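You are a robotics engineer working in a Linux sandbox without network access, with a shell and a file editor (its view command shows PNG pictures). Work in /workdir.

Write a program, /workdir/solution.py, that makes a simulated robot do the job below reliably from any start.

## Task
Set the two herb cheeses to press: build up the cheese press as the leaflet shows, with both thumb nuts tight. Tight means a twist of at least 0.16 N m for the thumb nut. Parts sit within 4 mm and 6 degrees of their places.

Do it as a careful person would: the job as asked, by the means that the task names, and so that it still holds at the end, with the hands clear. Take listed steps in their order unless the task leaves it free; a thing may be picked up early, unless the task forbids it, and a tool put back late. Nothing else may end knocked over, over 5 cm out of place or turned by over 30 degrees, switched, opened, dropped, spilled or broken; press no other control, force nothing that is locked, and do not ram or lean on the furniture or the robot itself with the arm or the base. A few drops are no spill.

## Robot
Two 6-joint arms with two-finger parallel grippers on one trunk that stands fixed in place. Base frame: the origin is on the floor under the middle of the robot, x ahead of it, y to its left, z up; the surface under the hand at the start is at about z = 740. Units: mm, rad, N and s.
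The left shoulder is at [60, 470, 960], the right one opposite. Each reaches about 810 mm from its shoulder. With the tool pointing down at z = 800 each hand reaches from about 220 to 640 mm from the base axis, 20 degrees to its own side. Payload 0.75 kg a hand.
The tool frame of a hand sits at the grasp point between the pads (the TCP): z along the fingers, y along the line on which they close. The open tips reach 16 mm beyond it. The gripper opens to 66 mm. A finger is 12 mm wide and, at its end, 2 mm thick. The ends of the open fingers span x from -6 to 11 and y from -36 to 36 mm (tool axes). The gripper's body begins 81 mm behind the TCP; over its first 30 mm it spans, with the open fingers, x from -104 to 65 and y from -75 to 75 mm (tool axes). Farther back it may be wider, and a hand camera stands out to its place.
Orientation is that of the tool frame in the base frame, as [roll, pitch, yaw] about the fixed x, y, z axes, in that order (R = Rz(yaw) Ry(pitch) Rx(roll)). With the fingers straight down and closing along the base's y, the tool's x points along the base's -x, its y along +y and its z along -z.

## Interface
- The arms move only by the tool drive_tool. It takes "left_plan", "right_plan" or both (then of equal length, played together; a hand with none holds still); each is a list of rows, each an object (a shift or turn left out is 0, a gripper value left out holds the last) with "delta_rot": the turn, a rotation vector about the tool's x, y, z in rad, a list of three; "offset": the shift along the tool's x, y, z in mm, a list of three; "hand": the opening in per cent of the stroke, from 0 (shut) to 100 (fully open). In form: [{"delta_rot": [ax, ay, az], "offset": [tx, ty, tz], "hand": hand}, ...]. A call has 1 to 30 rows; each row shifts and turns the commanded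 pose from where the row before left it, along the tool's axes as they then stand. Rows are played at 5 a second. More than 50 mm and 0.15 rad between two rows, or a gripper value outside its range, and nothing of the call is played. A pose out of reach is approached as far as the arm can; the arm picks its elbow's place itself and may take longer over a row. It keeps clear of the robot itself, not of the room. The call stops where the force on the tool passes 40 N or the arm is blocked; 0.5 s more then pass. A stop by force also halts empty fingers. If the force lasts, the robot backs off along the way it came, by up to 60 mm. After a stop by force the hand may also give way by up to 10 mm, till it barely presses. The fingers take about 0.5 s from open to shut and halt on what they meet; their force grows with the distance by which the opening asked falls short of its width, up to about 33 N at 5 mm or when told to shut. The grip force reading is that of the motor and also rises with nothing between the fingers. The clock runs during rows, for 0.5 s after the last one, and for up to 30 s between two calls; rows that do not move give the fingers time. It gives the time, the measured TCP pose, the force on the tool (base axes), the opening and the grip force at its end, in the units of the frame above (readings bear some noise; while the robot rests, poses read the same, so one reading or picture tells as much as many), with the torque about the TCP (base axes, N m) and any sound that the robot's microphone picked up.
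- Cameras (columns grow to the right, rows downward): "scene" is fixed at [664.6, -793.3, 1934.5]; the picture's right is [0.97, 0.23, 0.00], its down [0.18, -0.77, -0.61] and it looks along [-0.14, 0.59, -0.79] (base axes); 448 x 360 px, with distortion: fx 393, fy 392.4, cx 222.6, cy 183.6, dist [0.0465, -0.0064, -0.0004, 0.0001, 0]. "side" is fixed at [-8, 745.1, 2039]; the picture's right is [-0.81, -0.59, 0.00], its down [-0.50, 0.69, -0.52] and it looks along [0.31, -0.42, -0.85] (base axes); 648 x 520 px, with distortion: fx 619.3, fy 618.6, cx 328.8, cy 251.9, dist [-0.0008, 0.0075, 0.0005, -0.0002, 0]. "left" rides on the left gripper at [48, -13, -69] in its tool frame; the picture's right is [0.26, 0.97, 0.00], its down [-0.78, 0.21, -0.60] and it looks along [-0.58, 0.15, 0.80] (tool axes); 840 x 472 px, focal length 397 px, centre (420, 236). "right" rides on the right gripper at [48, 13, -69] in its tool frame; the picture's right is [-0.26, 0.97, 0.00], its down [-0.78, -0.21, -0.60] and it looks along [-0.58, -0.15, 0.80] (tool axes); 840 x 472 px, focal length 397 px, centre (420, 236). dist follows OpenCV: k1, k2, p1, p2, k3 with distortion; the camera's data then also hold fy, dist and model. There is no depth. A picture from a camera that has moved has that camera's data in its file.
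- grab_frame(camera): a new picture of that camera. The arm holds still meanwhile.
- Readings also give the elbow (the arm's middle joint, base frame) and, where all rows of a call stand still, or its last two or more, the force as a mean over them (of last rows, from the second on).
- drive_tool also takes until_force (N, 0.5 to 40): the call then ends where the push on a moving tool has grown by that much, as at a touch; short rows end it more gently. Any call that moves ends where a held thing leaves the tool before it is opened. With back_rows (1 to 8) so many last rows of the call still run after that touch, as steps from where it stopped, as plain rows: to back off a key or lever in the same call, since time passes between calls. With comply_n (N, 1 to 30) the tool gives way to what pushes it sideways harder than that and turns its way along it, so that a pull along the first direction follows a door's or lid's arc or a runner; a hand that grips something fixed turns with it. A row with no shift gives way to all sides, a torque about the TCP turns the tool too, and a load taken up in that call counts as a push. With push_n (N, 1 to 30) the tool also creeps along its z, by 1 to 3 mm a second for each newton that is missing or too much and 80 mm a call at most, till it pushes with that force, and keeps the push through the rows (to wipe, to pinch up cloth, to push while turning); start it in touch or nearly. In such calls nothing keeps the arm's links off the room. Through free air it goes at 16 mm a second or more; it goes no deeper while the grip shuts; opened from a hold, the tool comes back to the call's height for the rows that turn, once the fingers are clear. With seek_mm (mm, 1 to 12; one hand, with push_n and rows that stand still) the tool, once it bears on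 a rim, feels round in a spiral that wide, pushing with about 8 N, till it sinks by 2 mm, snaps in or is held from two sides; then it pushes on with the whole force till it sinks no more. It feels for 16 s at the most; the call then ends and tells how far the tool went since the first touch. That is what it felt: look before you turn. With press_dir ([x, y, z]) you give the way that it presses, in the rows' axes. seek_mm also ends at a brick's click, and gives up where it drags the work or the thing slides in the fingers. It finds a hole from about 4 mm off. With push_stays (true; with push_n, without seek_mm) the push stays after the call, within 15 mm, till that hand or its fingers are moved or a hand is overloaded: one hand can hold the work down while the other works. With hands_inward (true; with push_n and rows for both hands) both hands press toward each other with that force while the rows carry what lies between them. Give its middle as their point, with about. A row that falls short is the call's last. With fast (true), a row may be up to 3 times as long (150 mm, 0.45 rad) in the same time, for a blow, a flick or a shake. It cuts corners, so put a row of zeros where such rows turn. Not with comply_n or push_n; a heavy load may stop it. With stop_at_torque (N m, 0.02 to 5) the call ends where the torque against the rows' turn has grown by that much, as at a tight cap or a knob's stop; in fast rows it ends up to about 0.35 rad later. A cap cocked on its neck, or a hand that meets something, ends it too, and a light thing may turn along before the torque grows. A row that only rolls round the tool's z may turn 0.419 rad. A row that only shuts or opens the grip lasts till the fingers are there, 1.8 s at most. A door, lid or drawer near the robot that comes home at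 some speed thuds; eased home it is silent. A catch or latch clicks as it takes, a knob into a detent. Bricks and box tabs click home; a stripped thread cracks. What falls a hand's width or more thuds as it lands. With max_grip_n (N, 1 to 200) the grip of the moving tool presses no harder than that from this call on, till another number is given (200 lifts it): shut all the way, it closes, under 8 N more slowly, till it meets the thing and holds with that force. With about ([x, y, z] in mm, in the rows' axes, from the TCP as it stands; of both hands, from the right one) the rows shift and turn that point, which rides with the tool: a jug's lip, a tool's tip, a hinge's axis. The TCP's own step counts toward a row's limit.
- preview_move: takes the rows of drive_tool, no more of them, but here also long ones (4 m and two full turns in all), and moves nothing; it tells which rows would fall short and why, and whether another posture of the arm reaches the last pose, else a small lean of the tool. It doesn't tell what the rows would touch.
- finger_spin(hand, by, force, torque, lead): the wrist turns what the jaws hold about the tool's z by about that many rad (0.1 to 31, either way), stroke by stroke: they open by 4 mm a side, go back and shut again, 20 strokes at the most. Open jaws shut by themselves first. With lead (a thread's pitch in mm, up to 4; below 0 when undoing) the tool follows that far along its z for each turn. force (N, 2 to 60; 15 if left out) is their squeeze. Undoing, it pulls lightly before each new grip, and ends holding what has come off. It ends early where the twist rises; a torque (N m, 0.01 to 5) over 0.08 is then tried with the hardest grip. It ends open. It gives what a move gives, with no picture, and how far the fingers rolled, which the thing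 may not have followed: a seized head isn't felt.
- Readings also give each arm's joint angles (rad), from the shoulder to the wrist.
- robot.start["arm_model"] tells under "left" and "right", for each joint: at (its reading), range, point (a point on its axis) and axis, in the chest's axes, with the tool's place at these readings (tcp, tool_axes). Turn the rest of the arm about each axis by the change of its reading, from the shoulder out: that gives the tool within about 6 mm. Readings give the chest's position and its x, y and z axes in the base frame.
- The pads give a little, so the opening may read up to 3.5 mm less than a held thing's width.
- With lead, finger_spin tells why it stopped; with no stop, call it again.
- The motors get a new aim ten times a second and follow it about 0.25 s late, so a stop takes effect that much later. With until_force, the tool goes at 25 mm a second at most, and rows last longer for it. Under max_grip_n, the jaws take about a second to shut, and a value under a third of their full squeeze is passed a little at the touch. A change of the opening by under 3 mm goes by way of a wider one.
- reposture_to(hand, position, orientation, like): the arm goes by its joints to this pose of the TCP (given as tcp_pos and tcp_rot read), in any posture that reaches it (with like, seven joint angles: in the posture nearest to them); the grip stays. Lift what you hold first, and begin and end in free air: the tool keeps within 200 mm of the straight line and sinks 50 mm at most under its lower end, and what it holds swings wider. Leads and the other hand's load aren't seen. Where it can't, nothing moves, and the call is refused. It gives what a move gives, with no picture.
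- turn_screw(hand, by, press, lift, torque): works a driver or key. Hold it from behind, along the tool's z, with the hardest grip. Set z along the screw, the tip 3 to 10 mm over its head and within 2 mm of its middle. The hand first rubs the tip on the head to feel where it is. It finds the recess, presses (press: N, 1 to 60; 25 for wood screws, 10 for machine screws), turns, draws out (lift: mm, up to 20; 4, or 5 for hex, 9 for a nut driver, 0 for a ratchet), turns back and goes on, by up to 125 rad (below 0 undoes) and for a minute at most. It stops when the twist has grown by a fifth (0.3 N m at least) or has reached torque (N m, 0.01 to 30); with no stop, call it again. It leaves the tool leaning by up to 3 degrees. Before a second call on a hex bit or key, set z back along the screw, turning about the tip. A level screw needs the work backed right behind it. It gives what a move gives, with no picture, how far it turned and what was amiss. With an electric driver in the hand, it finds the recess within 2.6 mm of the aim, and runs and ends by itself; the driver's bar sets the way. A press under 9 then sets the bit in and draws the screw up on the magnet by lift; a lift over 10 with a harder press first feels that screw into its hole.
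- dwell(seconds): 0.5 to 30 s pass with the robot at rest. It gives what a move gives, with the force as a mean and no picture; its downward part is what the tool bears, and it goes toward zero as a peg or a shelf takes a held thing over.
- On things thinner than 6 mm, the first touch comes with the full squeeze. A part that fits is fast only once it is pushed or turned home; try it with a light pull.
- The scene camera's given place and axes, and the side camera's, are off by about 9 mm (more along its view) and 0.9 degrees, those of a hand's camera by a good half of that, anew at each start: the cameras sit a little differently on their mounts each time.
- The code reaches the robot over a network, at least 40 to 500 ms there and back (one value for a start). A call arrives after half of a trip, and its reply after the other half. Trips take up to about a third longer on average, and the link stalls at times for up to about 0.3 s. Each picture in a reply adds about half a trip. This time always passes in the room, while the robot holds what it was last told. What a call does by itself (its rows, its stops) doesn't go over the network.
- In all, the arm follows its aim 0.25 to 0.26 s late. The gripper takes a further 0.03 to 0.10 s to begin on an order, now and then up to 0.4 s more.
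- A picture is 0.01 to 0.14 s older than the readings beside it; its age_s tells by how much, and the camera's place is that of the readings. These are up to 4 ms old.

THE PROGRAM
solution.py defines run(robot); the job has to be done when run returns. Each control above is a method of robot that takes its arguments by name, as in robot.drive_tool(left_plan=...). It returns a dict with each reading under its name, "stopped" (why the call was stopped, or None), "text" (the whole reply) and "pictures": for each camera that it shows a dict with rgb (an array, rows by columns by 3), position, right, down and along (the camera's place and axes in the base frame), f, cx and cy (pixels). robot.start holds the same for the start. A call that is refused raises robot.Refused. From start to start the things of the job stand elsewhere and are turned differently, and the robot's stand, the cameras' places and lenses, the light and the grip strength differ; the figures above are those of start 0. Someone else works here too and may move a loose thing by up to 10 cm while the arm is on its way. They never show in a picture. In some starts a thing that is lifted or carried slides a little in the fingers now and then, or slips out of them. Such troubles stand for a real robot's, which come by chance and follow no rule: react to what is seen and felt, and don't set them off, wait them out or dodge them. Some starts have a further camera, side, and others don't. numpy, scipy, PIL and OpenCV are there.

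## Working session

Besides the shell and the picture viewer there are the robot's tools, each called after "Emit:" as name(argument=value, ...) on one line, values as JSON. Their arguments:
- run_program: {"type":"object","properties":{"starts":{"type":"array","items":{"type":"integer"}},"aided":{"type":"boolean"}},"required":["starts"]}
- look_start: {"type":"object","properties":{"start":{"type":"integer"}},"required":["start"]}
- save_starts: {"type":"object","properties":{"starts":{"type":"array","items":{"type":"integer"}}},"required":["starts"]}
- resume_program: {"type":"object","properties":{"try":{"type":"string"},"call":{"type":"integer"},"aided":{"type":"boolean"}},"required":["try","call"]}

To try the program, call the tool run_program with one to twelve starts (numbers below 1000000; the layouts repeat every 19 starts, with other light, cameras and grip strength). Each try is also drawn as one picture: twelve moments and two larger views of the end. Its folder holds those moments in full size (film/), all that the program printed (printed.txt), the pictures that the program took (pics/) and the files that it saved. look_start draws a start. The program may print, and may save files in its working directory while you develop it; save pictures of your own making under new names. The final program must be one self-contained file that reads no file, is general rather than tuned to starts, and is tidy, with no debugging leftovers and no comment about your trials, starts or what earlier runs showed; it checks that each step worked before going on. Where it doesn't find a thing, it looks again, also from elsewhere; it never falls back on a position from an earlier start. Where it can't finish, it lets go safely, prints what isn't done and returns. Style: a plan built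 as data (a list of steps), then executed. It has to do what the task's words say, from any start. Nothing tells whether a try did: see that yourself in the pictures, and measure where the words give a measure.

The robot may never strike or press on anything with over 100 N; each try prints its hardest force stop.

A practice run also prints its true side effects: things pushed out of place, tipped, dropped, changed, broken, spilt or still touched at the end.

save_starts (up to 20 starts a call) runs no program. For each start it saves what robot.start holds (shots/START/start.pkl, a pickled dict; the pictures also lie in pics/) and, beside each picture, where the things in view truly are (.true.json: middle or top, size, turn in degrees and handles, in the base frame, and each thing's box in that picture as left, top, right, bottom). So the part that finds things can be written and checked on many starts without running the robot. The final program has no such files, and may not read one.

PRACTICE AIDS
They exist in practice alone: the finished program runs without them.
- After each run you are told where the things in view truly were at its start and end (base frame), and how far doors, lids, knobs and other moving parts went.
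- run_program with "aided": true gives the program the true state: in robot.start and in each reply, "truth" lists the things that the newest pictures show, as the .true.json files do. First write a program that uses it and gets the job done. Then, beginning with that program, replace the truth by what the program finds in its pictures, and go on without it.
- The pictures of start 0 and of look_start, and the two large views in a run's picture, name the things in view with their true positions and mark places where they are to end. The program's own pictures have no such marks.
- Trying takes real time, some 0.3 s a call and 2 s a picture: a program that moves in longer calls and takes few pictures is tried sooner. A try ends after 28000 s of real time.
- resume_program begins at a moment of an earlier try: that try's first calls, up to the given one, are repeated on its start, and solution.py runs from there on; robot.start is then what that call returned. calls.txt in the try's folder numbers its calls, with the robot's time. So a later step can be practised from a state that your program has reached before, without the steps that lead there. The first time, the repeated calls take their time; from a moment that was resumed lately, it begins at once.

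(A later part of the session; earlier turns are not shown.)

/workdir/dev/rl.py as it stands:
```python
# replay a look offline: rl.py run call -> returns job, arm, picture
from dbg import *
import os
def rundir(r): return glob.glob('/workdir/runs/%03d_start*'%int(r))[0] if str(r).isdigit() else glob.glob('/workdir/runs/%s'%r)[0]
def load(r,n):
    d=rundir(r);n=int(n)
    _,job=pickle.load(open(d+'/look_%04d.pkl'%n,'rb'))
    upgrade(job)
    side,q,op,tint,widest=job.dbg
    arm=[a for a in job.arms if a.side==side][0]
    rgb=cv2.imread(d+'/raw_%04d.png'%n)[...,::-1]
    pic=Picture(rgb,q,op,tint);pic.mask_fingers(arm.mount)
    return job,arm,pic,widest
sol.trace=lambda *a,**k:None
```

```bash
cd /workdir/dev; cat src/g_job*
```

```text
# ---------------------------------------------------------------------------- the job

# Views of the table from an arm: its swing towards the middle, the tool's distance from the shoulder
# and its height, and the hand's turn and tilt in degrees.
VIEWS = [(-8, 290, 1080, 0, -15), (14, 290, 1080, 0, -15), (36, 290, 1080, 0, -15), (58, 330, 1080, 0, -15),
         (40, 400, 1010, 0, 15), (20, 450, 1020, 75, 0), (35, 430, 1020, -85, 10), (5, 400, 1010, 0, 15)]
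PARKED = (-10, 260, 1040, 0, 0)
SEARCH_GRID = corners((320, 510, 700), range(-600, 601, 200), (TABLE,))

# How far a part may be from where it is thought to be, as shifts and turns.
YIELDED = np.array([0.1, 0.1, 0.1, 0.4 * DEG, 0.2 * DEG, 0.3 * DEG])  # for each degree of the hand's slant
JOSTLED = np.array([0.6, 0.6, 0, 0, 0, 0.3 * DEG])

TIPS = corners((3,), (-30, 30), (16,))
PITCH, NUT_START, NUT_HOME, NUT_GAPE = 1.25, 178.0, 171.0, 50
TIGHT = 0.16 + 0.07  # N m beyond the free-running twist: what is asked, and a margin for the reading
CENTRED = 1.8  # how far a mould may be from its place, given that its cheese has play in it
ATTEMPTS, REPEATS = 12, 5  # tries at a step in all, and with the same setback
DETOUR = 5.0  # the cost of setting a part down on its way

# A part goes on the one under it, at a place in the base's frame. It begins to engage at `entry` above
# the pose in which it is let go, lined up to within `slack`, and then slides down by `drop`.
Fitting = namedtuple("Fitting", "kind name under place entry slack drop")


def view_pose(arm, swing, distance, height, turn, tilt):
    inward = 1 if arm.side == "right" else -1
    spot = SHOULDERS[arm.side] * (1, 1, 0) + apply(spin(inward * swing * DEG), (distance, 0, height))
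    return frame(spot) @ pointing(inward * (swing + turn) * DEG, tilt * DEG)


def engaged(thing, seat, leeway):
    """Whether a held part is far enough into its seat to be let go."""
    error = inv(turned_like(thing.kind, seat, thing.pose())) @ thing.pose()
    turn = max(8 * DEG, leeway / thing.prisms[0].radius)
    return norm(error[:2, 3]) < 3.5 and error[2, 3] < leeway and norm(turn_of(error)) < turn


def in_place(thing, seat):
    """Whether a part is seen in its seat; of a cheese in its mould, little shows and little is in doubt."""
    return gap_to(thing, seat) < (9 if thing.prisms is SUNK_CHEESE else 4.5)


class Job:
    def __init__(self, robot):
        self.arms = [Arm(robot, side) for side in SHOULDERS]
        self.world, self.clutter = World(self.arms), Clutter()
        self.parts, self.last_seen, self.tried = {}, {}, []

    # ------------------------------------------------------------------------ moving and looking

    def terrain(self, *without, besides=()):
        if not self.parts:
            return Terrain([], np.full(MAP_SHAPE, ROD_TOP, np.float32))
        things = [thing for thing in self.world.things if thing not in without and thing.parent not in self.arms]
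        return Terrain([*things, *besides], self.clutter.heights())

    def held_by(self, arm):
        return next((thing for thing in self.world.things if thing.parent is arm), None)

    def travel(self, arm, goal, opening=None):
        """Move one arm to a pose, with the other one out of the way."""
        for other in self.arms:
            if other is not arm and not other.parked:
                self.park(other)
        self.move(arm, goal, opening)

    def move(self, arm, goal, opening=None):
        thing = self.held_by(arm)
        load = np.zeros((0, 3)) if thing is None else apply(
            thing.local, np.vstack([skin(prism.vertices, 12) for prism in thing.prisms]))
        arm.parked = False
        if arm.adrift:
            arm.follow([within_reach(arm, rise(50) @ arm.pose())])
            arm.anchor()
        arm.follow(route(arm, goal, self.terrain(), load), opening)
        arm.learn_sag()

    def park(self, arm):
        self.move(arm, view_pose(arm, *PARKED))
        arm.parked = True

    def look(self, arm, widest=12, looseness=0):
        picture = arm.picture()
        picture.mask_fingers(arm.mount)
        before_look(self, arm, picture, widest)  #dbg
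        if looseness:
            self.world.follow_slide(arm, picture, self.held_by(arm), looseness)
        self.world.observe(arm, picture, widest)
        self.clutter.add(self.world, arm.camera(), picture)
        show(self, arm, picture)  #dbg
        return arm, picture

    def inspect(self, spot, distance, count, last=None, slope=0.0):
        """Look at a spot from several sides, other than that from which an arm has looked last."""
        views = []
        for arm, pose in itertools.islice(vantages(self.arms, spot, distance, self.terrain(), last, slope), count):
            self.travel(arm, pose, 66)
            views.append(self.look(arm))
        return views

    def survey(self):
        """Look over the table with both hands, calibrate the arms and find the parts."""
        self.parts.clear()
        self.world.forget()
        views = []
        for arm in self.arms:
            for view in VIEWS:
                self.travel(arm, view_pose(arm, *view), 66)
                views.append((arm, arm.picture()))
            pictures = [picture for _, picture in views[-len(VIEWS):]]
            arm.mount = find_mount(pictures, MOUNTS[arm.side])
            for picture in pictures:
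                picture.mask_fingers(arm.mount)
        postures = [arm.joints for arm in self.arms]
        align_roughly(views)
        for arm, picture in reversed(views):
            self.world.observe(arm, picture)
        self.world.covariance *= 9
        for arm, picture in views:
            self.world.observe(arm, picture)
            self.clutter.add(self.world, arm.camera(), picture)
            show(self, arm, picture)  #dbg
        for arm, joints in zip(self.arms, postures):
            arm.joints = joints
        if not self.world.loose("base"):
            raise Setback("the press's base was not found")
        base = self.parts["base"] = self.world.loose("base")[0]
        base.pinned = True
        self.inspect(base.pose()[:3, 3] + 40 * UP, 320, 3)
        self.world.take_stock()
        return True

    def press_seen(self):
        """Whether the last picture agrees with where the press is thought to stand."""
        sighting = pooled([part.sighting for part in self.parts.values()])
        return sighting.share < 0.15 or sighting.sharp > 0.33

    def find_press(self):
        """Look at the press from above, and enter it anew if it has been moved."""
        base = self.parts["base"]
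        for arm, pose in itertools.islice(vantages(self.arms, base.pose()[:3, 3], 430, self.terrain()), 5):
            self.travel(arm, pose, 66)
            self.world.doubt(base, 4 * JOSTLED)
            _, picture = self.look(arm, 26)
            if base.seen() and self.press_seen():
                return
            unexplained = self.world.unexplained(arm.camera(), picture, [])
            for _, found, kind in self.world.discover(arm.camera(), *unexplained):
                if kind == "base":
                    for other in self.world.things[:]:
                        if other.parent is None and not other.pinned and base.prisms[0].distance(
                                apply(inv(found), other.pose()[:3, 3])) < 5:
                            self.world.drop(other)
                    self.world.put(base, turned_like(kind, found, base.pose()), ON_TABLE)
                    self.world.fit(arm, picture, 26)
        raise Setback("the press was not found again")

    def examine(self, kind, spot, hints):
        """Look at a spot from several sides for a missing part, which may lie any way up."""
        standing = frame(spot * (1, 1, 0)) @ at_rest(kind)
        return self.world.locate(kind, self.inspect(spot, 320, 3, slope=30 * DEG), [*hints, standing])

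    def leads(self, kind, hints):
        """Spots worth examining for a missing part: first the obvious ones, then what shows from above."""
        likely = self.last_seen.get(kind, self.parts["base"].middle())
        yield from [thing.middle() for thing in self.world.loose(kind) if not thing.sure]
        yield from [self.last_seen.pop(kind)] if kind in self.last_seen else []
        yield from [hint[:3, 3] for hint in hints]
        for spot in sorted(SEARCH_GRID, key=lambda spot: norm(spot - likely)):
            for _, picture in self.inspect(spot, 340, 1):
                guesses = self.world.guesses(kind, picture)
                yield from [apply(pose, KINDS[kind].prisms[0].middle) for score, pose in guesses if score > 0.72]

    def gather(self, kind, hints=()):
        """The parts of a kind that are still to be fitted; look about till all are accounted for."""
        wanted = KINDS[kind].count - sum(part.kind == kind for part in self.parts.values())
        leads, examined = self.leads(kind, hints), []
        while len(things := [thing for thing in self.world.loose(kind) if thing.sure]) < wanted:
            spot = next(leads, None)
            if spot is None:
                raise Setback(f"a {kind} is nowhere to be seen")
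            if all(norm((spot - other)[:2]) > 45 for other in examined):
                examined.append(spot)
                found = self.examine(kind, spot, hints)
                if found and norm((found.middle() - spot)[:2]) > 70:
                    found = self.examine(kind, found.middle(), hints)
                trace("examined", spot=spot, found=found and found.middle(), axis=found and found.pose()[:3, 2])  #dbg
                if found:
                    found.sure, found.evidence = True, 2.0
                    self.world.put(found, found.pose(), 2 * SEATED, pivot=found.middle())
        return things

    def lose(self, thing):
        """Strike a part off, and note where to look for it."""
        self.last_seen[thing.kind] = np.r_[thing.middle()[:2], TABLE + 10]
        if thing in self.world.things:
            self.world.drop(thing)

    # ------------------------------------------------------------------------ picking and placing

    def relay(self, thing, starts, ends, goal, terrain):
        """The cost of the easiest way to the goal by way of a place on the table, and its first transfer.
        A part that is laid on its side there may yet be stood up on another place."""
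        if not (starts and ends):
            return np.inf, None
        kind, relays = thing.kind, []
        standing = dict.fromkeys(ways_for(self.arms, kind), Hold(2 * DETOUR, np.eye(4), SQUARE))
        for place in free_places(kind, tipped(thing.pose()), terrain, self.clutter, goal[:3, 3]):
            onward = {**standing, **ends} if tipped(place) else ends
            first = transfer_between(starts, holds(starts, kind, place, PICK_HOVER, terrain), place)
            second = first and transfer_between(holds(onward, kind, place, PICK_HOVER, terrain), onward, goal)
            if second:
                relays.append((first.cost + second.cost + DETOUR, first))
            if len(relays) == 8:
                break
        return min(relays, key=lambda relay: relay[0], default=(np.inf, None))

    def pick_ups(self, thing, ways, terrain):
        """The holds on a loose part, with a surcharge on ways like those that have not worked."""
        starts = holds(ways, thing.kind, thing.pose(), PICK_HOVER, terrain, SLANTS.get(thing.kind, ())) or holds(
            [way for way in ways if way.grip.lying], thing.kind, thing.pose(), PICK_HOVER, terrain, SWIVELS)
        return {way: hold._replace(cost=hold.cost + 2 * sum(
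            way.arm is other.arm and abs(way.tilt - other.tilt) < 15 * DEG for other in self.tried) ** 1.5)
            for way, hold in starts.items()}

    def plan(self, things, goal, hover):
        """How to take one of these parts, which one, and whether it goes straight to the goal.
        A part that lies on the press is in the way, and so comes first."""
        base, kind, plans = self.parts["base"], things[0].kind, []
        things = [thing for thing in things if base.distance_from_footprint(thing) < 15] or things
        ways = ways_for(self.arms, kind, any(tipped(thing.pose()) for thing in things))
        ends = holds(ways, kind, goal, hover, self.terrain(things[0]))
        for thing in things:
            terrain = self.terrain(thing)
            starts = self.pick_ups(thing, ways, terrain)
            self.dbg = ends, starts  #dbg
            exact = {way: hold for way, hold in starts.items() if not hold.slant[0] and way.grip.cost < 10}
            transfer = transfer_between(exact, ends, goal)
            plans.append((transfer.cost if transfer else np.inf, transfer, thing, True))
            if min(plan[0] for plan in plans) > 3 * DETOUR:
                plans.append((*self.relay(thing, starts, ends, goal, terrain), thing, False))
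        cost, *plan = min(plans, key=lambda plan: plan[0])
        if cost == np.inf:
            self.lose(things[0])
            raise Setback(f"no arm can bring the {kind} to its place")
        return plan

    def confirm(self, arm, thing):
        """Look whether a loose part is still where it was."""
        before = thing.pose()
        self.world.doubt(thing, (2, 2, 0, 0, 0, 1 * DEG))
        self.look(arm, 26)
        trace("hover", sighting=thing.sighting, moved=(thing.pose() - before)[:3, 3])  #dbg
        if not (thing in self.world.things and thing.seen()):
            self.lose(thing)
            raise Setback(f"the {thing.kind} is not where it was")
        if norm((thing.pose() - before)[:3, 3]) > 10:
            thing.sure = False
            raise Setback(f"the {thing.kind} has been moved")

    def grasp(self, thing, transfer):
        """Come down around a loose part, looking at it on the way, and shut the fingers on it."""
        arm, grip, planned = transfer.arm, transfer.grip, thing.pose()
        tips = TIPS * (1, grip.width / 60, 1)
        top = apply(planned, thing.vertices())[:, 2].max()
        gate = top - apply(planned @ transfer.approach, tips)[:, 2].min() + 6

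        def target():
            return turned_like(thing.kind, thing.pose(), planned) @ transfer.approach

        hover = min(PICK_HOVER, gate + 44 - transfer.tilt / (2 * DEG))  # a hand that tilts forward looks past the part
        self.tried.append(transfer)
        self.travel(arm, rise(hover) @ target(), 66)
        arm.anchor()
        self.confirm(arm, thing)
        arm.open_to(roomy_gape(grip.width, target(), self.terrain(thing)))
        arm.lower(rise(gate + 4) @ target(), tips, 0, 2)
        self.confirm(arm, thing)
        short = arm.lower(target(), tips, gate, 1, 1.5 if transfer.slant[0] else 0)
        trace("down", short=short)  #dbg
        if short < 3:
            arm.shut(12 if thing.kind == "cheese" else 200)
            trace("shut", opening=arm.opening)  #dbg
            if arm.grips(grip.width):
                aside = apply(inv(arm.pose()) @ target(), FINGERTIP)[1]
                held = frame(-aside * arm.pose()[:3, 1]) @ target() @ inv(transfer.grasp)
< truncated lines 290-394 >
...re taken in."""
        state = self.world.snapshot()
        self.world.restore(start)
        self.world.review(views, thing)
        self.world.restore(state)
        return thing.sighting

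    def check_seat(self, arm, thing, fitting):
        """Look at a fitted part from several sides. It counts as seated unless it is not there, or
        is clearly seen outside of its place."""
        start, spot, seat = self.world.snapshot(), thing.middle(), functools.partial(self.seat, fitting)
        views = [self.look(arm), *self.inspect(spot, 260, 1, arm)]
        sighting = self.appraise(thing, views, start)
        trace("seat", sighting=sighting, error=(inv(seat()) @ thing.pose())[:3, 3], home=(inv(self.parts["base"].pose()) @ thing.pose())[:3, 3])  #dbg
        if sighting.sharp > 0.64 and in_place(thing, seat()):
            return
        views += self.inspect(spot, 260, 2, views[-1][0], 30 * DEG)
        sighting, state = self.appraise(thing, views, start), self.world.snapshot()
        self.world.drop(thing)
        rival = self.world.locate(thing.kind, views, [seat(), seat() @ rise(fitting.entry)])
        self.world.restore(state)
        trace("doubt", hoped=sighting, rival=rival and rival.sighting, error=rival and (inv(seat()) @ rival.pose())[:3, 3])  #dbg
        if rival and norm(rival.middle() - spot) < 80 and (
                rival.sighting.sharp > sighting.sharp + 0.1 and rival.sighting.tally > sighting.tally):
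            sighting = rival.sighting
            self.world.put(thing, rival.pose(), SEATED, thing.parent)
        if sighting.share > 0.2 and (sighting.coloured < 0.5 or sighting.sharp < 0.25):
            self.lose(thing)
            raise Setback(f"the {thing.kind} did not stay in the press")
        if sighting.sharp > 0.5 and not in_place(thing, seat()):
            self.world.put(thing, thing.pose(), SEATED)
            raise Setback(f"the {thing.kind} sits askew")

    def release(self, arm, thing, fitting):
        """Let go of a part in its seat. First bring it over its place on the base, since the plays of
        stacked parts add up."""
        base, support = self.parts["base"], self.parts[fitting.under]
        if support is not base:
            centred = turned_like(thing.kind, base.pose() @ frame(fitting.place + fitting.drop * UP), thing.pose())
            arm.slide(centred @ inv(thing.local), thing.local[:3, 3])
        near = inv(self.seat(fitting)) @ thing.pose()
        self.let_go(arm, thing, self.seat(fitting) @ frame(near[:3, 3] * (1, 1, 0), UP * bearing(near[:2, 0])), support)
        self.jostle(support)
        self.check_seat(arm, thing, fitting)

    def fit(self, fitting):
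        """Put a part on the one under it, and tell whether it is there yet."""
        things, support = self.gather(fitting.kind, [self.seat(fitting)]), self.parts[fitting.under]
        thing = next((thing for thing in things if in_place(thing, self.seat(fitting))), None)
        if thing:
            self.world.put(thing, thing.pose(), SEATED, support)
        else:
            transfer, thing, direct = self.plan(things, self.seat(fitting) @ rise(fitting.drop), fitting.entry + 35)
            trace("plan", arm=transfer.arm.side, cost=transfer.cost, direct=direct, tilt=transfer.tilt / DEG,  #dbg
                  slant=transfer.slant, at=thing.pose()[:3, 3], lie=tilt_of(thing.pose()) / DEG, grip=transfer.grip)  #dbg
            arm, tool = transfer.arm, transfer.goal @ transfer.grasp
            self.take(thing, transfer)
            if not direct:
                self.set_down(arm, thing, tool)
                return False
            self.world.doubt(support, JOSTLED)
            self.bring(arm, thing, fitting, tool)
            self.release(arm, thing, fitting)
        self.parts[fitting.name], thing.place = thing, fitting.place
        return True

    def off_centre(self, fitting):
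        """How far a fitted part and the one under it are from their places on the base, on average."""
        spots = [(inv(self.parts["base"].pose()) @ self.parts[name].pose())[:2, 3] for name in (fitting.name, fitting.under)]
        return norm(np.mean(spots, 0) - fitting.place[:2])

    def centre(self, *followers):
        """Shift a mould that stands off its place on the base by its follower; tell whether none is left."""
        if not all(fitting.name in self.parts or self.fit(fitting) for fitting in followers):
            return False
        for fitting in followers:
            self.jostle(self.parts[fitting.name])
        self.inspect(self.parts["base"].pose()[:3, 3] + 80 * UP, 260, 2, slope=15 * DEG)
        fitting = max(followers, key=self.off_centre)
        trace("centre", off=tuple(self.off_centre(fitting) for fitting in followers))  #dbg
        if self.off_centre(fitting) < CENTRED or len(self.tried) > 3:
            return True
        follower = self.parts[fitting.name]
        starts = self.pick_ups(follower, ways_for(self.arms, follower.kind), self.terrain(follower))
        if transfer := transfer_between(starts, starts, follower.pose()):
            self.world.put(self.parts.pop(fitting.name), follower.pose(), SEATED)
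            self.grasp(follower, transfer)
            self.release(transfer.arm, follower, fitting)
            self.parts[fitting.name] = follower
        return not transfer

    def make_room(self):
        """Move a part that the finished press would hem in to a freer place; tell whether none is left."""
        press = Thing("base")
        press.prisms, press.local = FINISHED_PRESS, self.parts["base"].pose()
        for thing in [thing for kind in ("spring", "washer", "nut") for thing in self.gather(kind)]:
            ways, later = ways_for(self.arms, thing.kind), self.terrain(thing, besides=[press])
            if not any(hold.cost < 18 for hold in holds(ways, thing.kind, thing.pose(), PICK_HOVER, later).values()):
                goal, starts = press.pose() @ rise(ROD_TOP), self.pick_ups(thing, ways, self.terrain(thing))
                cost, transfer = self.relay(thing, starts, holds(ways, thing.kind, goal, 0, later), goal, later)
                if cost < 30:
                    self.take(thing, transfer)
                    self.set_down(transfer.arm, thing, transfer.goal @ transfer.grasp)
                    return False
        return True

    # ------------------------------------------------------------------------ screwing

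    def straddle(self, arm, nut, grasps):
        """Look at a nut and lower the open fingers around it, midway in the stroke; return the stroke's poses."""
        self.travel(arm, within_reach(arm, rise(45) @ frame(nut.pose()[:3, 3]) @ grasps[len(grasps) // 2]), 66)
        arm.anchor()
        self.world.doubt(self.parts["base"], JOSTLED)
        self.world.doubt(nut, (0, 0, 1.5, 0, 0, 10 * DEG))
        self.look(arm, 18)
        trace("nut", sighting=nut.sighting, at=nut.local[:3, 3])  #dbg
        if nut.sighting.coloured < 0.5:
            self.parts = {name: part for name, part in self.parts.items() if part is not nut}
            self.lose(nut)
            raise Setback("the nut is not seen on its rod")
        tools = frame(nut.pose()[:3, 3]) @ grasps
        arm.open_to(NUT_GAPE)
        if arm.lower(tools[len(tools) // 2], TIPS * (1, 0.5, 1), 18, 1.5) > 3:
            raise Setback("the fingers do not get around the nut")
        arm.learn_droop()
        return tools

    def grip_nut(self, arm):
        arm.shut(200)
        if not arm.grips(GRIPS["nut"][0].width):
            raise Setback("the fingers missed the nut")

    def run_down(self, arm, nut, tools, twists):
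        """Screw a nut down by about two turns, and tell whether it has come to a stop.
        The twists that are read while it runs free are added to the list."""
        stroke, turned = tools[len(tools) // 2:], 0
        while True:
            angle = (len(stroke) - 1) * STROKE_STEP
            sink, press = PITCH * angle / (2 * np.pi), 3 if nut.local[2, 3] > NUT_START - 0.3 else 1.5
            pressed = np.array([rise(-press - depth) for depth in np.linspace(0, sink, len(stroke))])
            self.grip_nut(arm)
            nearly_home = nut.local[2, 3] - sink < NUT_HOME + 1.8
            stopped = arm.sweep(pressed @ stroke, 0.05 if nearly_home else 0.145, stop_at_torque=0.14)
            trace("stroke", stopped=stopped, twist=arm.twist, force=arm.force, off=apply(arm.pose(), PAD) - apply(nut.pose(), KNOB))  #dbg
            if not stopped:
                twists.append(arm.twist)
                nut.local = nut.local @ rise(-sink) @ spin(-angle)
            arm.open_to(NUT_GAPE)
            stroke = tools = rise(-sink) @ tools
            turned += angle
            if stopped or turned > 9 or not arm.sweep_to(tools[::-1]):
                return stopped

    def tighten(self, fitting):
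        """Run a nut down to its washer, then twist it till the wrist's torque shows that it is tight.
        A nut that has come off its rod is fitted again."""
        if fitting.name not in self.parts and not self.fit(fitting):
            return False
        nut, twists, stopped = self.parts[fitting.name], [], False
        on_rod = [part for part in self.parts.values() if norm((part.pose() - nut.pose())[:2, 3]) < 6]
        arm, grasps = longest_stroke(self.arms, frame(nut.pose()[:3, 3]), self.terrain(*on_rod))
        trace("arc", arm=arm.side, n=len(grasps), tilt=180 - tilt_of(grasps[0]) / DEG)  #dbg
        for _ in range(14):
            tools = self.straddle(arm, nut, grasps)
            if not stopped or nut.local[2, 3] > NUT_HOME + 2.5:
                stopped = self.run_down(arm, nut, tools, twists)
            elif arm.sweep_to(tools[len(tools) // 2:max(len(tools) // 2 - 3, 0):-1]):
                enough = np.median([0.1, *twists]) + TIGHT
                self.grip_nut(arm)
                twist, stopped = arm.wring(nut.pose()[:3, 3], enough), False
                arm.open_to(NUT_GAPE)
                if twist > enough:
                    print(f"The {fitting.name} is tight: {twist - enough + TIGHT:.2f} N m beyond its free run.")
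                    return True
        raise Setback(f"the {fitting.name} does not get tight")

    # ------------------------------------------------------------------------ setbacks

    def resting_place(self, arm, thing):
        """A pose of the tool in which the held part rests on a free spot nearby."""
        terrain, choices = self.terrain(), []
        for place in free_places(thing.kind, thing.kind in FALLS, terrain, self.clutter, thing.pose()[:3, 3]):
            tools = place @ symmetries(thing.kind, place) @ arm.transfer.grasp
            cost, number = easiest(arm, tools, PICK_HOVER, gape(arm.transfer.grip.width), terrain)
            if cost < np.inf:
                choices.append((cost + 0.3 * len(choices), tools[number]))
            if len(choices) == 10:
                break
        if not choices:
            raise Setback(f"there is no spot on which to set the {thing.kind} down")
        return min(choices, key=lambda choice: choice[0])[1]

    def free_hands(self):
        """Set a part that is still held down on a free spot, and strike off one that has been lost."""
        for arm in self.arms:
            thing = self.held_by(arm)
            if thing is None:
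                if arm.opening < 36:
                    arm.open_to(round(arm.opening) + 14)
            elif not arm.grips(arm.transfer.grip.width):
                self.lose(thing)
            else:
                self.set_down(arm, thing, self.resting_place(arm, thing))

    def recover(self):
        self.free_hands()
        if self.parts and not self.press_seen():
            self.find_press()

    def clear_away(self):
        self.free_hands()
        for arm in self.arms:
            if not arm.parked:
                self.park(arm)
        return True

    def abandon(self):
        """As a last resort, lower what is held till it meets something, and let go of it there."""
        for arm in self.arms:
            if thing := self.held_by(arm):
                arm.lower(within_reach(arm, rise(-height_of(thing.kind, thing.pose())) @ arm.pose()), TIPS, 10, 3, 3)
                arm.relax()
                self.let_go(arm, thing, thing.pose(), None)
        return self.clear_away()


Step = namedtuple("Step", "title action details")


def fit(name, under, place, entry, slack, drop=0):
    return Step(f"fit the {name}", Job.fit, [Fitting(name.split()[-1], name, under, np.array(place), entry, slack, drop)])


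def on_rod(name, side, height, slack, drop=0):
    return fit(name, "base", (side * ROD_X, 0, height), ROD_TOP - height - drop, slack, drop)


PAIR = (("first", -1), ("second", 1))
FOLLOWERS = [fit(f"{which} follower", f"{which} mould", (side * RING_X, 0, 72), 10, 0.6) for which, side in PAIR]
NUTS = [on_rod(f"{which} nut", side, NUT_START, 0.5) for which, side in PAIR]
PLAN = [
    Step("find the parts", Job.survey, ()),
    fit("tray", "base", (0, 0, 13), 12, 0.8),
    fit("grid", "tray", (0, 0, 17), 18, 0.8),
    *[fit(f"{which} mould", "grid", (side * RING_X, 0, 22), 7, 0.7) for which, side in PAIR],
    *[fit(f"{which} cheese", f"{which} mould", (side * RING_X, 0, 26), 23, 0.8, drop=33) for which, side in PAIR],
    *FOLLOWERS,
    Step("centre the moulds", Job.centre, [step.details[0] for step in FOLLOWERS]),
    Step("make room for the last parts", Job.make_room, ()),
    on_rod("bar", 0, 112, 0.7),
    *[on_rod(f"{which} spring", side, 128, 0.6, drop=2) for which, side in PAIR],
    *[on_rod(f"{which} washer", side, 164, 0.6, drop=2) for which, side in PAIR],
    *NUTS,
    *[Step(step.title.replace("fit", "tighten"), Job.tighten, step.details) for step in NUTS],
]
ENDINGS = [Step("clear the hands", Job.clear_away, ()), Step("let go on the spot", Job.abandon, ())]


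def persevere(job, step):
    """Try a step till it has worked, clearing up after each setback; tell whether it has."""
    setbacks, upset = [], False
    job.tried.clear()
    for _ in range(ATTEMPTS):
        try:
            if upset:
                job.recover()
            upset = False
            if step.action(job, *step.details):
                return True
        except Exception as setback:
            print(f"Setback while trying to {step.title}: {setback}")
            failed(setback)  #dbg
            setbacks.append(str(setback))
            upset = True
            if setbacks.count(setbacks[-1]) == REPEATS:
                break
    return False


def run(robot):
    job, to_do = Job(robot), list(PLAN)
    job, to_do = resume(job, to_do)  #dbg
    while to_do and persevere(job, to_do[0]):
        to_do.pop(0)
        checkpoint(job, to_do)  #dbg
    if not any(persevere(job, step) for step in ENDINGS):
        print("The hands could not be cleared.")
    print("Not done: " + "; ".join(step.title for step in to_do) if to_do else "The cheeses are set to press.")
```

```bash
cd /workdir/dev; sed -n 288,396p src/g_job.py
```

```text
                aside = apply(inv(arm.pose()) @ target(), FINGERTIP)[1]
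                held = frame(-aside * arm.pose()[:3, 1]) @ target() @ inv(transfer.grasp)
                self.world.put(thing, held, IN_FINGERS * 0.3 + YIELDED * norm(transfer.slant), arm, FINGERTIP)
                arm.transfer = transfer
                return
        arm.open_to(gape(grip.width))
        arm.lift(40)
        self.lose(thing)
        raise Setback(f"the fingers missed the {thing.kind}")

    def take(self, thing, transfer):
        self.grasp(thing, transfer)
        transfer.arm.lift(25)

    def check_hold(self, arm, thing, looseness):
        """Look at the part in the fingers, which may have slid."""
        if not arm.grips(arm.transfer.grip.width):
            raise Setback(f"the {thing.kind} has left the fingers")
        self.look(arm, 36, looseness)
        trace("held", sighting=thing.sighting, at=thing.local[:3, 3], axis=thing.local[:3, 2],  #dbg
              press=pooled([part.sighting for part in self.parts.values()]))  #dbg

    def stance(self, arm, thing, pose, hover, model):
        """The easiest pose of the tool that gives the held part this pose, preferably like the model; or None."""
        tools = pose @ symmetries(thing.kind, pose) @ inv(thing.local)
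        cost, number = easiest(arm, tools, hover, gape(arm.transfer.grip.width), self.terrain(),
                               3 * norm((tools - model)[:, :3, :3], axis=(1, 2)))
        return tools[number] if cost < np.inf else None

    def jostle(self, part):
        """Allow for a part of the press, and those under it, having been pushed about within their play."""
        self.world.doubt(part, JOSTLED * (2.5 if part.kind == "grid" else 1))
        if part.parent and part.parent.parent:
            self.jostle(part.parent)

    def seat(self, fitting):
        """The pose of a fitted part, by what is known now of the one under it."""
        support = self.parts[fitting.under]
        return turned_like(support.kind, support.pose(), self.parts["base"].pose()) @ frame(fitting.place - support.place)

    def bring(self, arm, thing, fitting, model):
        """Lower the held part into its seat. The tool keeps the heading of the model pose."""
        entry, slack, beyond = fitting.entry, fitting.slack, 0 if fitting.drop else 3

        def seat():
            return self.seat(fitting) @ rise(fitting.drop)

        def tool_pose():
            return turned_like(thing.kind, seat(), model @ thing.local) @ inv(thing.local)

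        def turned():
            return norm(turn_of(inv(model) @ tool_pose())) > 8 * DEG

        for leeway in np.clip(entry / 2, 1.8, (6, 9, 12, 12)):
            if turned() and (model := self.stance(arm, thing, seat(), entry + 35, model)) is None:
                raise Setback(f"the {thing.kind} has turned too far in the fingers")
            self.travel(arm, rise(entry + 35) @ tool_pose())
            self.check_hold(arm, thing, 1)
            if turned():
                continue
            if not self.press_seen():
                raise Setback("the press is not where it was")
            if thing.sighting.share > 0.2 and thing.sighting.sharp < 0.3:
                raise Setback(f"the {thing.kind} is not held as planned")
            probes = apply(thing.local, thing.prisms[0].rim[::8] * 0.85)
            arm.lower(rise(entry + 9) @ tool_pose(), probes, 0, 2)
            self.check_hold(arm, thing, 0.3)
            short = arm.lower(tool_pose(), probes, entry + 5, slack, beyond, feel=True)
            self.jostle(self.parts[fitting.under])
            self.check_hold(arm, thing, 0.4)
            for _ in range(2):
                if leeway < short < entry - 6 and not turned():
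                    arm.lift(6)
                    short = arm.lower(tool_pose(), probes, short + 3, slack, beyond, feel=True)
                    self.check_hold(arm, thing, 0.4)
            trace("placed", short=short, error=(inv(seat()) @ thing.pose())[:3, 3], tilt=tilt_of(thing.pose()) / DEG)  #dbg
            if engaged(thing, seat(), leeway):
                return arm.relax()
            arm.lift(15)
            self.world.doubt(self.parts["base"], 3 * JOSTLED)
        raise Setback(f"the {thing.kind} does not go into its place")

    def let_go(self, arm, thing, rest, parent):
        """Open the fingers and draw back; the part is taken to come to rest in the given pose."""
        arm.open_to(roomy_gape(arm.transfer.grip.width, arm.pose(), self.terrain()))
        self.world.put(thing, rest, SEATED, parent)
        arm.lift(30)
        self.move(arm, within_reach(arm, rise(45) @ arm.pose()), 66)

    def set_down(self, arm, thing, tool):
        """Lower the held part on to the table, where it would rest if the tool had this pose."""
        self.travel(arm, rise(35) @ tool)
        self.check_hold(arm, thing, 1)
        level = self.stance(arm, thing, tool @ inv(arm.transfer.grasp), 35, tool)
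        if level is not None:
            tool = level
        tool = rise(-height_of(thing.kind, tool @ thing.local)) @ tool
        self.travel(arm, rise(25) @ tool)
        arm.lower(tool, TIPS, 10, 3, 3)
        trace("set", level=level is not None)  #dbg
        arm.relax()
        self.let_go(arm, thing, settled(thing.kind, thing.pose()), None)
        self.world.doubt(thing, SHIFTED / 3)
        self.look(arm, 26)

    def appraise(self, thing, views, start):
        """How well a part suits some pictures, starting from the state before they were taken in."""
        state = self.world.snapshot()
        self.world.restore(start)
```

```bash
cd /workdir/dev; cat src/f_arm.py; cat t82.py; cat st2.py; ls /workdir/runs/040_start101 | head -50; cat main_sol.py
```

```text
# ---------------------------------------------------------------------------- driving an arm

FRICTION = np.array([5, 11, 5.5, 8, 2.5, 5]) / 1000  # how far a turning joint trails its aim
AIM_RANGES = np.array([[-3.0, -1.8, 0.3, -9, -1.8, -9], [3.0, 1.218, 3.1, 9, 2.19, 9]])
TOUCH = 4.0  # N of upward force, beyond that in free air, that tell of a contact


class Arm(Chain):
    """An arm on the robot. `aim` is the commanded posture; the soft joints trail it."""
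    PLAY = np.array([1, 0, 0, 0, 0, 1], bool)  # joints that trail by friction alone, without a load

    def __init__(self, robot, side):
        super().__init__(side)
        self.robot, self.parked, self.adrift = robot, False, True
        self.sag = self.free_lag = self.droop = np.zeros(6)
        self.transfer = None
        self.read(robot.start)
        self.aim = self.joints_at_look = self.joints

    def read(self, reply):
        turn = Rotation.from_euler("xyz", reply[f"{self.side}_tcp_rot"]).as_rotvec()
        self.joints = backward(self.side, frame(reply[f"{self.side}_tcp_pos"], turn))
        self.opening = reply[f"{self.side}_opening"]
        self.twist = reply[f"{self.side}_ft_torque"][2]
        self.posture = list(reply[f"{self.side}_joint angles"])
        self.force = np.array(reply[f"{self.side}_ft_force"])

    def send(self, rows, **options):
        """Play rows, and tell whether they ended at the torque that was asked for."""
        for first in range(0, len(rows), 30):
            reply = self.robot.drive_tool(**{f"{self.side}_plan": rows[first:first + 30]}, **options)
            self.read(reply)
            if reply["stopped"] or "out of reach" in reply["text"]:
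                self.aim, self.adrift = self.joints, True
                if "torque grew" in str(reply["stopped"]):
                    return True
                raise Setback(f"the {self.side} arm stopped short ({reply['stopped'] or 'out of reach'})")
        return False

    def rows_to(self, aims, pace=40.0, swing=0.145):
        """The rows that take the aim through these postures."""
        rows = []
        for aim in aims:
            aim = np.clip(aim, *AIM_RANGES)
            step = inv(forward(self.side, self.aim)) @ forward(self.side, aim)
            turn = turn_of(step)
            count = 1 + int(max(norm(step[:3, 3]) / pace, norm(turn) / swing))
            rows += [{"offset": (frame(turn=-turn * done / count)[:3, :3] @ step[:3, 3] / count).tolist(),
                      "delta_rot": (turn / count).tolist()} for done in range(count)]
            self.aim = aim
        return rows

    def anchor(self):
        """Rows only shift the aim, which drifts and is reset by stops; this sets it outright, in free air."""
        pose = forward(self.side, self.aim)
        self.read(self.robot.reposture_to(hand=self.side, position=pose[:3, 3].tolist(),
                                          orientation=Rotation.from_matrix(pose[:3, :3]).as_euler("xyz").tolist(),
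                                          like=self.posture))
        self.adrift = False

    def follow(self, poses, opening=None):
        rows = self.rows_to([self.joints_for(pose) + self.sag for pose in poses])
        self.send(rows + ([] if opening is None else [jaws(opening)]))

    def learn_sag(self):
        self.sag = self.sag + np.where(self.PLAY, 0, 0.3 * (self.aim - self.joints - self.sag))

    def open_to(self, opening):
        self.send([jaws(opening), {}])

    def shut(self, force):
        self.send([jaws(0), {}], max_grip_n=force)

    def grips(self, width):
        return max(width - 4.5, 0.8) < self.opening < width + 4.5

    def nudge(self, motion):
        """A short move of the aim. A joint that is stuck in its play gets the push that frees it."""
        aim = self.joints_for(motion @ self.pose_at(self.aim))
        sense = np.sign(aim - self.aim) * (self.PLAY & (abs(aim - self.aim) > 0.0007))
        self.send(self.rows_to([aim + sense * np.maximum(0, 0.004 - sense * (self.aim - self.joints))], pace=12))

    def steer(self, goal, point, step, band):
        """Go down by a step, and correct what is more than the band off the goal's line. Smaller
        errors are left alone, since every correction sets the joints' friction off anew."""
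        pose, axes = self.pose(), spin(self.joints[0])[:3, :3]
        gap, turn = (apply(goal, point) - apply(pose, point)) @ axes, turn_of(goal @ inv(pose)) @ axes
        shift = axes @ (gap * (abs(gap) > band) * (0.8, 1, 0)) - step * UP
        self.nudge(frame(shift) @ about(apply(pose, point), axes @ (0.7 * turn * (abs(turn) > 0.008))))

    def lower(self, goal, probes, gate, slack, beyond=0.0, feel=False):
        """Go straight down to the goal, or beyond it, till something is met; return how far above it
        the tool ends. At the gate's height, first get the probes (points that ride with the tool)
        within slack of their line. With feel, try to jiggle past what is met."""
        free, lined_up, met = [], False, np.inf
        for _ in range(60):
            gaps = apply(self.pose(), probes) - apply(goal, probes)
            height, astray = gaps[:, 2].mean(), norm(gaps[:, :2], axis=1).max()
            trace("lower", height=height, astray=astray, force=self.force)  #dbg
            if not lined_up:
                free.append(np.clip(self.force[2], -0.3, 2))
                self.free_lag = self.aim - self.joints
                if height < gate + 1.5:
                    lined_up, slack = astray < slack or height < gate - 2.5, slack * 1.1
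            if height < 0.6 - beyond:
                break
            if self.force[2] - np.median(free) > TOUCH:
                if not feel or height < 2.5 or height > met - 1.5:
                    break
                met = height
                self.jiggle()
                continue
            if lined_up:
                step = min(np.clip(0.6 * min(height, gate - 4 - height), 3.5, 12), height + beyond + 0.5)
            else:
                step = np.clip(0.6 * (height - gate), 1.5, 30)
            self.steer(goal, probes.mean(0), step, 0.5 if not lined_up else 1 if height > gate - 9 else 2)
        return height

    def jiggle(self):
        """Bear down lightly and rock the wrist's joints, so that a part slips off an edge that it has caught on."""
        relaxed = self.joints + np.where(self.PLAY, 0, self.free_lag)
        middle = self.joints_for(rise(-3) @ self.pose_at(relaxed))
        rolls, pitches = np.array([(1, 0), (-1, 0), (0, 1), (0, -1), (1, 1), (-1, -1), (1, -1), (-1, 1), (0, 0)]).T
        roll = 0.019 / max(np.sin(middle[4]), 0.5)
        rocks = np.outer(rolls, (0, 0, 0, roll, 0, -roll * np.cos(middle[4]))) + np.outer(pitches, (0, 0, 0, 0, 0.013, 0))
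        self.send(self.rows_to(middle + np.repeat(rocks, 2, 0)))
        trace("jiggle", force=self.force)  #dbg

    def relax(self):
        """Take back the push with which the tool bears on something."""
        self.send(self.rows_to([self.joints + np.where(self.PLAY, 0, self.free_lag)]))

    def slide(self, goal, point):
        """Bring a point that rides with the tool on to its line, without going up or down."""
        level = apply(self.pose(), point)[2]
        for _ in range(13):
            here = apply(self.pose(), point)
            trace("slide", gap=here - apply(goal, point), force=self.force)  #dbg
            if norm((here - apply(goal, point))[:2]) < 0.6:
                return
            self.steer(goal, point, 0.5 * (here[2] - level), 0.3)
        self.relax()

    def lift(self, height):
        """Go straight up after going down, allowing for the joints' friction to reverse."""
        was, lag = self.pose(), np.where(self.PLAY, 0, self.free_lag)
        wanted = [self.joints_for(within_reach(self, rise(part) @ was, 2)) for part in np.linspace(0, height, 5)[1:]]
        lag = lag + 2 * FRICTION * (0, 1, 1, 0, 1, 0) * np.tanh((wanted[1] - self.joints) / 0.008)
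        self.send(self.rows_to([joints + lag for joints in wanted]))
        trace("lift", moved=(self.pose() - was)[:3, 3] @ spin(self.joints[0])[:3, :3], flip=1e3 * (self.aim - self.joints - self.free_lag), way=1e3 * (wanted[1] - self.joints_for(was)))  #dbg

    def learn_droop(self):
        """After going down: the joints' lag without the part that is due to friction."""
        came = np.tanh((self.joints - self.joints_for(rise(12) @ self.pose())) / 0.004)
        self.droop = np.where(self.PLAY, 0, self.aim - self.joints - FRICTION * came)

    def sweep(self, poses, swing=0.145, **options):
        """Follow a smooth path closely, leading each joint by its friction."""
        wanted = np.array([self.joints_for(pose) for pose in poses])
        leads = FRICTION * np.tanh(np.diff(wanted, axis=0) / 0.004)
        return self.send(self.rows_to(wanted[1:] + self.droop + leads, swing=swing), **options)

    def sweep_to(self, poses):
        """Follow a path with open fingers; tell whether the pads have come to within a few millimetres of its end."""
        self.sweep(poses)
        for _ in range(4):
            if norm(apply(self.pose(), PAD) - apply(poses[-1], PAD)) < 2.8:
                return True
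            lack = 0.7 * (self.joints_for(poses[-1]) - self.joints)
            self.droop = self.droop + 0.7 * lack
            self.send(self.rows_to([self.aim + lack]))
        return False

    def wring(self, centre, enough):
        """Turn clockwise by small steps till the twist reads enough or the pads slip off; return the reading."""
        start = apply(self.pose(), PAD)
        for _ in range(14):
            self.nudge(about(centre, -2 * DEG * UP))
            trace("wring", twist=self.twist, slid=apply(self.pose(), PAD) - start)  #dbg
            if self.twist > enough or norm(apply(self.pose(), PAD) - start) > 4:
                break
        return self.twist

    def picture(self):
        picture = Picture(self.robot.grab_frame(camera=self.side)["pictures"][self.side]["rgb"],
                          self.joints, self.opening, self.tint)
        if self.tint is None:
            self.tint = picture.tint
        return picture


def jaws(opening):
    """A row that only sets the gripper."""
    return {"hand": float(np.clip(opening / 0.66, 0, 100))}
# model against truth: offsets of the stack before the bar
from rl import *
import sys
E={}
for d in sorted(glob.glob('/workdir/runs/'+sys.argv[1])):
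    n=[int(l.split()[0]) for l in open(d+'/trace.txt') if 'step name=make room' in l]
    if not n: continue
    n=n[0];job=pickle.load(open(d+'/ck_%04d.pkl'%n,'rb'))[1]
    T=pickle.load(open(sorted(f for f in glob.glob(d+'/tr_*') if int(f[-8:-4])<=n)[-1],'rb'))
    b=[t for t in T if t['name'].endswith('base')]
    if not b: continue
    base=job.parts['base'];out=[]
    for name,p in job.parts.items():
        if p is base: continue
        c=[t for t in T if t['name'].split()[-1]==p.kind]
        if not c: continue
        t=min(c,key=lambda t:norm(t['centre']-p.middle()))
        nominal=base.pose()[:2,:2]@p.place[:2]
        m=(p.middle()-base.pose()[:3,3])[:2]-nominal;tr=np.subtract(t['centre'],b[0]['centre'])[:2]-nominal
        E.setdefault(p.kind,[]).append(np.r_[m,tr])
        if p.kind in('mould','follower'): out.append('%s (%4.1f %4.1f | %4.1f %4.1f)'%(p.kind[0],*m,*tr))
    print(d[-8:],n,*out)
for k,v in E.items():
    v=np.array(v);v=v[norm(v[:,2:],axis=1)<9];print(k,'model rms %.2f truth rms %.2f diff rms %.2f'%tuple(np.sqrt((x**2).sum(1).mean()) for x in (v[:,:2],v[:,2:],v[:,:2]-v[:,2:])))
# st2.py RUNGLOB: true offsets of the stack from its places on the base, after each step
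import glob,pickle,sys,re,numpy as np
NOM={'tray':0,'grid':0,'mould':43,'cheese':43,'follower':43,'bar':0,'spring':105,'washer':105,'nut':105}
for d in sorted(glob.glob('/workdir/runs/'+sys.argv[1])):
    steps=[(int(l.split()[0]),l.split('name=')[1].split(' t=')[0]) for l in open(d+'/trace.txt') if ' step ' in l]
    F=sorted(glob.glob(d+'/tr_*.pkl'));print(d[-12:])
    for n,name in steps[1:]:
        if not any(k in name for k in sys.argv[2:]) and len(sys.argv)>2: continue
        fs=[f for f in F if int(f[-8:-4])<=n][-3:]
        for f in fs[::-1]:
            T=pickle.load(open(f,'rb'));b=[t for t in T if t['name'].endswith('base')]
            if b: break
        if not b: continue
        b=b[0];a=np.radians(b['yaw']);R=np.array([[np.cos(a),np.sin(a)],[-np.sin(a),np.cos(a)]]);out=[]
        for t in T:
            k=t['name'].split()[-1]
            if k in NOM:
                p=R@(np.array(t['centre'][:2])-b['centre'][:2]);s=np.sign(p[0]);p[0]-=s*NOM[k]
                if np.hypot(*p)<15: out.append((list(NOM).index(k),s,'%s%s %4.1f,%4.1f'%(k[0],'-+'[int(s>0)] if NOM[k] else '',*p)))
        print('  %4d %-16s'%(n,name[8:24]),b['centre'][:2],' | '.join(o[2] for o in sorted(out) if o[0]<6))
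calls.txt
ck_0047.pkl
ck_0090.pkl
ck_0147.pkl
ck_0193.pkl
ck_0246.pkl
ck_0295.pkl
ck_0339.pkl
ck_0394.pkl
ck_0455.pkl
ck_0523.pkl
ck_0570.pkl
ck_0617.pkl
ck_0662.pkl
ck_0712.pkl
ck_0753.pkl
ck_0799.pkl
ck_0921.pkl
ck_1144.pkl
film
film.png
look_0043.pkl
look_0045.pkl
look_0047.pkl
look_0051.pkl
look_0057.pkl
look_0070.pkl
look_0072.pkl
look_0082.pkl
look_0087.pkl
look_0090.pkl
look_0094.pkl
look_0101.pkl
look_0113.pkl
look_0118.pkl
look_0129.pkl
look_0144.pkl
look_0147.pkl
look_0151.pkl
look_0157.pkl
look_0170.pkl
look_0174.pkl
look_0183.pkl
look_0191.pkl
look_0193.pkl
look_0197.pkl
look_0203.pkl
look_0218.pkl
look_0222.pkl
look_0233.pkl
import sys
sys.path.insert(0,'/workdir/dev')
import wrap,sol,traceback
RESUME=None
def run(robot):
    P=wrap.setup(robot,RESUME)
    #EXTRA
    try: sol.run(P)
    except BaseException:
        traceback.print_exc(file=sys.stdout);wrap.dump(wrap.JOB,'fail.pkl')
```

```bash
cd /workdir/dev; export OMP_NUM_THREADS=1; timeout 200 python t82.py '040_*'; cat wrap.py | head -120
```

```text
start101 455 m ( 0.2  0.1 | -0.1 -0.4) m ( 0.3 -1.4 |  0.1 -1.6) f (-0.6  1.0 | -1.1  0.6) f ( 0.4 -2.8 |  0.1 -3.6)
start106 440 m (-0.3 -0.6 | -0.2 -0.1) m ( 0.9  0.9 | -0.8  0.1) f (-0.2 -1.5 | -0.2 -1.1) f ( 0.3  0.6 |  0.2  1.1)
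start107 520 m (-0.0  0.4 |  0.5  1.0) m (-0.1  0.6 | -0.5  1.0) f (-0.2  0.6 | -0.5  1.0) f (-0.7  0.0 | -0.5  0.0)
start110 466 m ( 0.6 -0.4 |  1.5 -0.5) m ( 0.7  0.2 |  0.5 -0.5) f (-0.6  0.0 | -0.5  0.5) f ( 1.1  0.5 |  1.5  0.5)
start111 545 m ( 0.4  0.3 |  0.2  0.0) m ( 0.6  0.1 |  0.8 -0.0) f ( 1.0  0.6 |  1.2  1.0) f (-0.6 -0.7 | -0.2 -0.0)
start112 473 m (-1.6 -1.5 | -0.6 -0.3) m (-1.4  0.7 |  0.6  1.3) f (-0.2  0.3 |  0.4  0.7) f ( 0.2  0.9 |  0.6  1.3)
start113 450 m (-0.7  1.9 |  0.0  2.7) m (-1.5  1.4 | -1.0  1.3) f (-0.9  1.5 |  0.0  1.7) f (-0.2  0.4 | -0.0  0.3)
start114 468 m ( 0.2  1.3 |  0.7  1.0) m ( 2.3  0.9 |  2.3  1.0) f ( 0.3  1.1 |  1.7  1.0) f ( 0.2  0.1 |  1.3  0.0)
start115 487 m (-1.4 -1.1 | -0.9 -0.9) m (-0.5 -0.5 | -0.1 -0.1) f (-2.2 -1.5 | -1.9 -0.9) f ( 0.1  0.4 | -0.1 -0.1)
start116 545 m (-1.0  1.6 | -1.0  0.7) m (-0.4  0.3 | -1.0  0.3) f (-0.1 -0.4 | -0.0 -0.3) f (-0.1  0.4 |  0.0  0.3)
tray model rms 0.60 truth rms 0.95 diff rms 0.67
grid model rms 0.98 truth rms 1.10 diff rms 0.65
mould model rms 1.37 truth rms 1.31 diff rms 0.91
cheese model rms 2.04 truth rms 1.88 diff rms 1.05
follower model rms 1.23 truth rms 1.41 diff rms 0.67
# development wrapper: counts calls, saves checkpoints and overlays, prints traces
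import os,sys,pickle,time,traceback
os.environ['OMP_NUM_THREADS']='1'
import numpy as np,cv2
import sol
from dbg import upgrade
from dbg import overlay
BUDGET=2400;MAXT=5000
class Proxy:
    def __init__(s,robot,n=0): s.__dict__.update(robot=robot,n=n,start=robot.start,Refused=robot.Refused,last=robot.start,limit=n+BUDGET,t0=time.time(),truth=None,gauge=np.zeros(3))
    def __getattr__(s,k):
        f=getattr(s.robot,k)
        def g(**kw):
            if s.n>s.limit or time.time()>s.t0+MAXT: raise KeyboardInterrupt('budget')
            s.n+=1;r=f(**kw)
            if 't' in r: s.last=r
            if k=='grab_frame': s.truth=r.get('truth')
            if k=='grab_frame': cv2.imwrite('raw_%04d.png'%s.n,r['pictures'][kw['camera']]['rgb'][...,::-1],[16,1])
            if r.get('stopped'): trace('STOPPED',why=r['stopped'][:90])
            for l in r.get('text','').split('\n'):
                if 'sound' in l or 'heard' in l: trace('SOUND',l=l[:100])
            return r
        return g
P=None;LOG=None;SHOWN=0
QUIET={'lower','turn','hover','held'}
def fmt(v):
    if isinstance(v,(float,np.floating)): return '%.2f'%v
    if isinstance(v,np.ndarray): return '['+' '.join('%.2f'%x for x in v.ravel())+']'
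    if isinstance(v,tuple): return '('+' '.join(fmt(x) for x in v)+')'
    return str(v)
def trace(tag,**kw):
    line='%d %s '%(P.n,tag)+' '.join('%s=%s'%(k,fmt(v)) for k,v in kw.items())
    LOG.write(line+'\n');LOG.flush()
    if tag not in QUIET and VERBOSE: print(line)
def dump(job,name):
    for a in job.arms: a.robot=None
    pickle.dump((P.n,job),open(name,'wb'))
    for a in job.arms: a.robot=P
def middle(t):
    V=np.vstack([p.vertices for p in t.prisms]);m=(V.min(0)+V.max(0))/2
    return sol.apply(t.pose(),m)
def truth(job,arm):
    T=P.truth if isinstance(P.truth,list) else P.truth['things']
    pickle.dump(T,open('tr_%04d.pkl'%P.n,'wb'))
    def near(t):
        c=[x for x in T if x['name'].split()[-1]==t.kind]
        return min(c,key=lambda x:np.linalg.norm(x['centre']-middle(t))) if c else None
    b=job.parts['base'];tb=near(b)
    if tb: P.gauge=tb['centre']-middle(b)+(0,0,4.9)
    t=job.held_by(arm);x=t and near(t)
    if x:
        yaw=(x['yaw']-np.degrees(sol.bearing(t.pose()[:2,0]))+90)%180-90 if sol.KINDS[t.kind].turns else 0
        trace('truth',kind=t.kind,err=x['centre']-middle(t)-P.gauge,yaw=float(yaw),tilt=(float(x.get('tilt',0)),float(np.degrees(sol.tilt_of(t.pose())))),inhand=sol.apply(np.linalg.inv(arm.pose()),x['centre']-P.gauge),base=bool(tb))
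def show(job,arm,pic):
    global SHOWN
    SHOWN+=1
    try:
        if P.truth and job.parts: truth(job,arm)
    except Exception: traceback.print_exc(file=LOG)
    cv2.imwrite('ov_%04d_%03d.jpg'%(P.n,SHOWN),overlay(job.world,arm,pic),[1,85])
def before_look(job,arm,pic,widest):
    c,job.clutter=job.clutter,None
    job.dbg=(arm.side,pic.joints,pic.opening,pic.tint,widest)
    dump(job,'look_%04d.pkl'%P.n);job.clutter=c
def checkpoint(job,todo):
    dump(job,'ck_%04d.pkl'%P.n);trace('step',name=todo[0].title if todo else 'end',t=P.last['t'],cpu=time.process_time(),wall=time.time()-P.t0)
def failed(e):
    trace('SETBACK',why=str(e))
    if not isinstance(e,sol.Setback): traceback.print_exc(file=LOG);traceback.print_exc(file=sys.stdout,limit=-2)
VERBOSE=False;JOB=None
def setup(robot,ck=None):
    global P,LOG
    LOG=open('trace.txt','w')
    n,old=pickle.load(open(ck,'rb')) if ck else (0,None)
    P=Proxy(robot,n)
    def resume(job,todo):
        global JOB
        JOB=job=old or job
        if old:
            for a in job.arms: a.robot=P;a.droop=np.zeros(6)
            upgrade(job)
            todo=[s for s in todo[1:] if s.title.replace('fit the ','') not in job.parts]
        return job,todo
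    sol.failed=failed
    sol.trace,sol.show,sol.checkpoint,sol.before_look,sol.resume=trace,show,checkpoint,before_look,resume
    return P
def inject(robot,chance,only=None,tip=0.5):
    """development only: let parts fall on their way, to exercise the recovery"""
    rng=np.random.default_rng(int(abs(robot.start['left_tcp_pos'][0])*10+abs(robot.start['right_tcp_pos'][1])*1000))
    bring=sol.Job.bring;done=set()
    def wrapped(job,arm,thing,fitting,model):
        entry=fitting.entry;seat=lambda:job.seat(fitting)
        key=len(job.parts)
        if key in done or (only and thing.kind not in only) or rng.random()>chance:
            done.add(key);return bring(job,arm,thing,fitting,model)
        done.add(key)
        load=sol.apply(thing.local,np.vstack([sol.skin(p.vertices,12) for p in thing.prisms]))
        if thing.kind in sol.FALLS and rng.random()<tip:
            place=next(p for p in sol.free_places(thing.kind,False,job.terrain(),job.clutter,(thing.middle()+seat()[:3,3])/2+rng.normal(0,30,3)) if np.linalg.norm((p[:3,3]-sol.SHOULDERS[arm.side])[:2])<560)
            for _ in range(200):
                tool=sol.frame(place[:3,3]+(0,0,75))@sol.pointing(rng.uniform(0,6.3),(arm.transfer.tilt-np.radians(58)) if arm.transfer.tilt>0 else arm.transfer.tilt+np.radians(62))
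                if sol.strain(arm,tool)<8 and sol.crowding(arm,tool,66,job.terrain())<4: break
            else: tool=arm.pose()
            job.travel(arm,tool);arm.open_to(66)
        else:
            rows=arm.rows_to([arm.joints_for(p)+arm.sag for p in sol.route(arm,sol.rise(entry+35)@model,job.terrain(),load)])
            k=max(3,int(len(rows)*rng.uniform(.25,.8)));rows=rows[:k];rows[-3]['hand']=100;arm.send(rows)
        arm.shut(200);arm.aim,arm.adrift=arm.joints,True
        raise sol.Setback('INJECTED drop of the '+thing.kind)
    sol.Job.bring=wrapped
```

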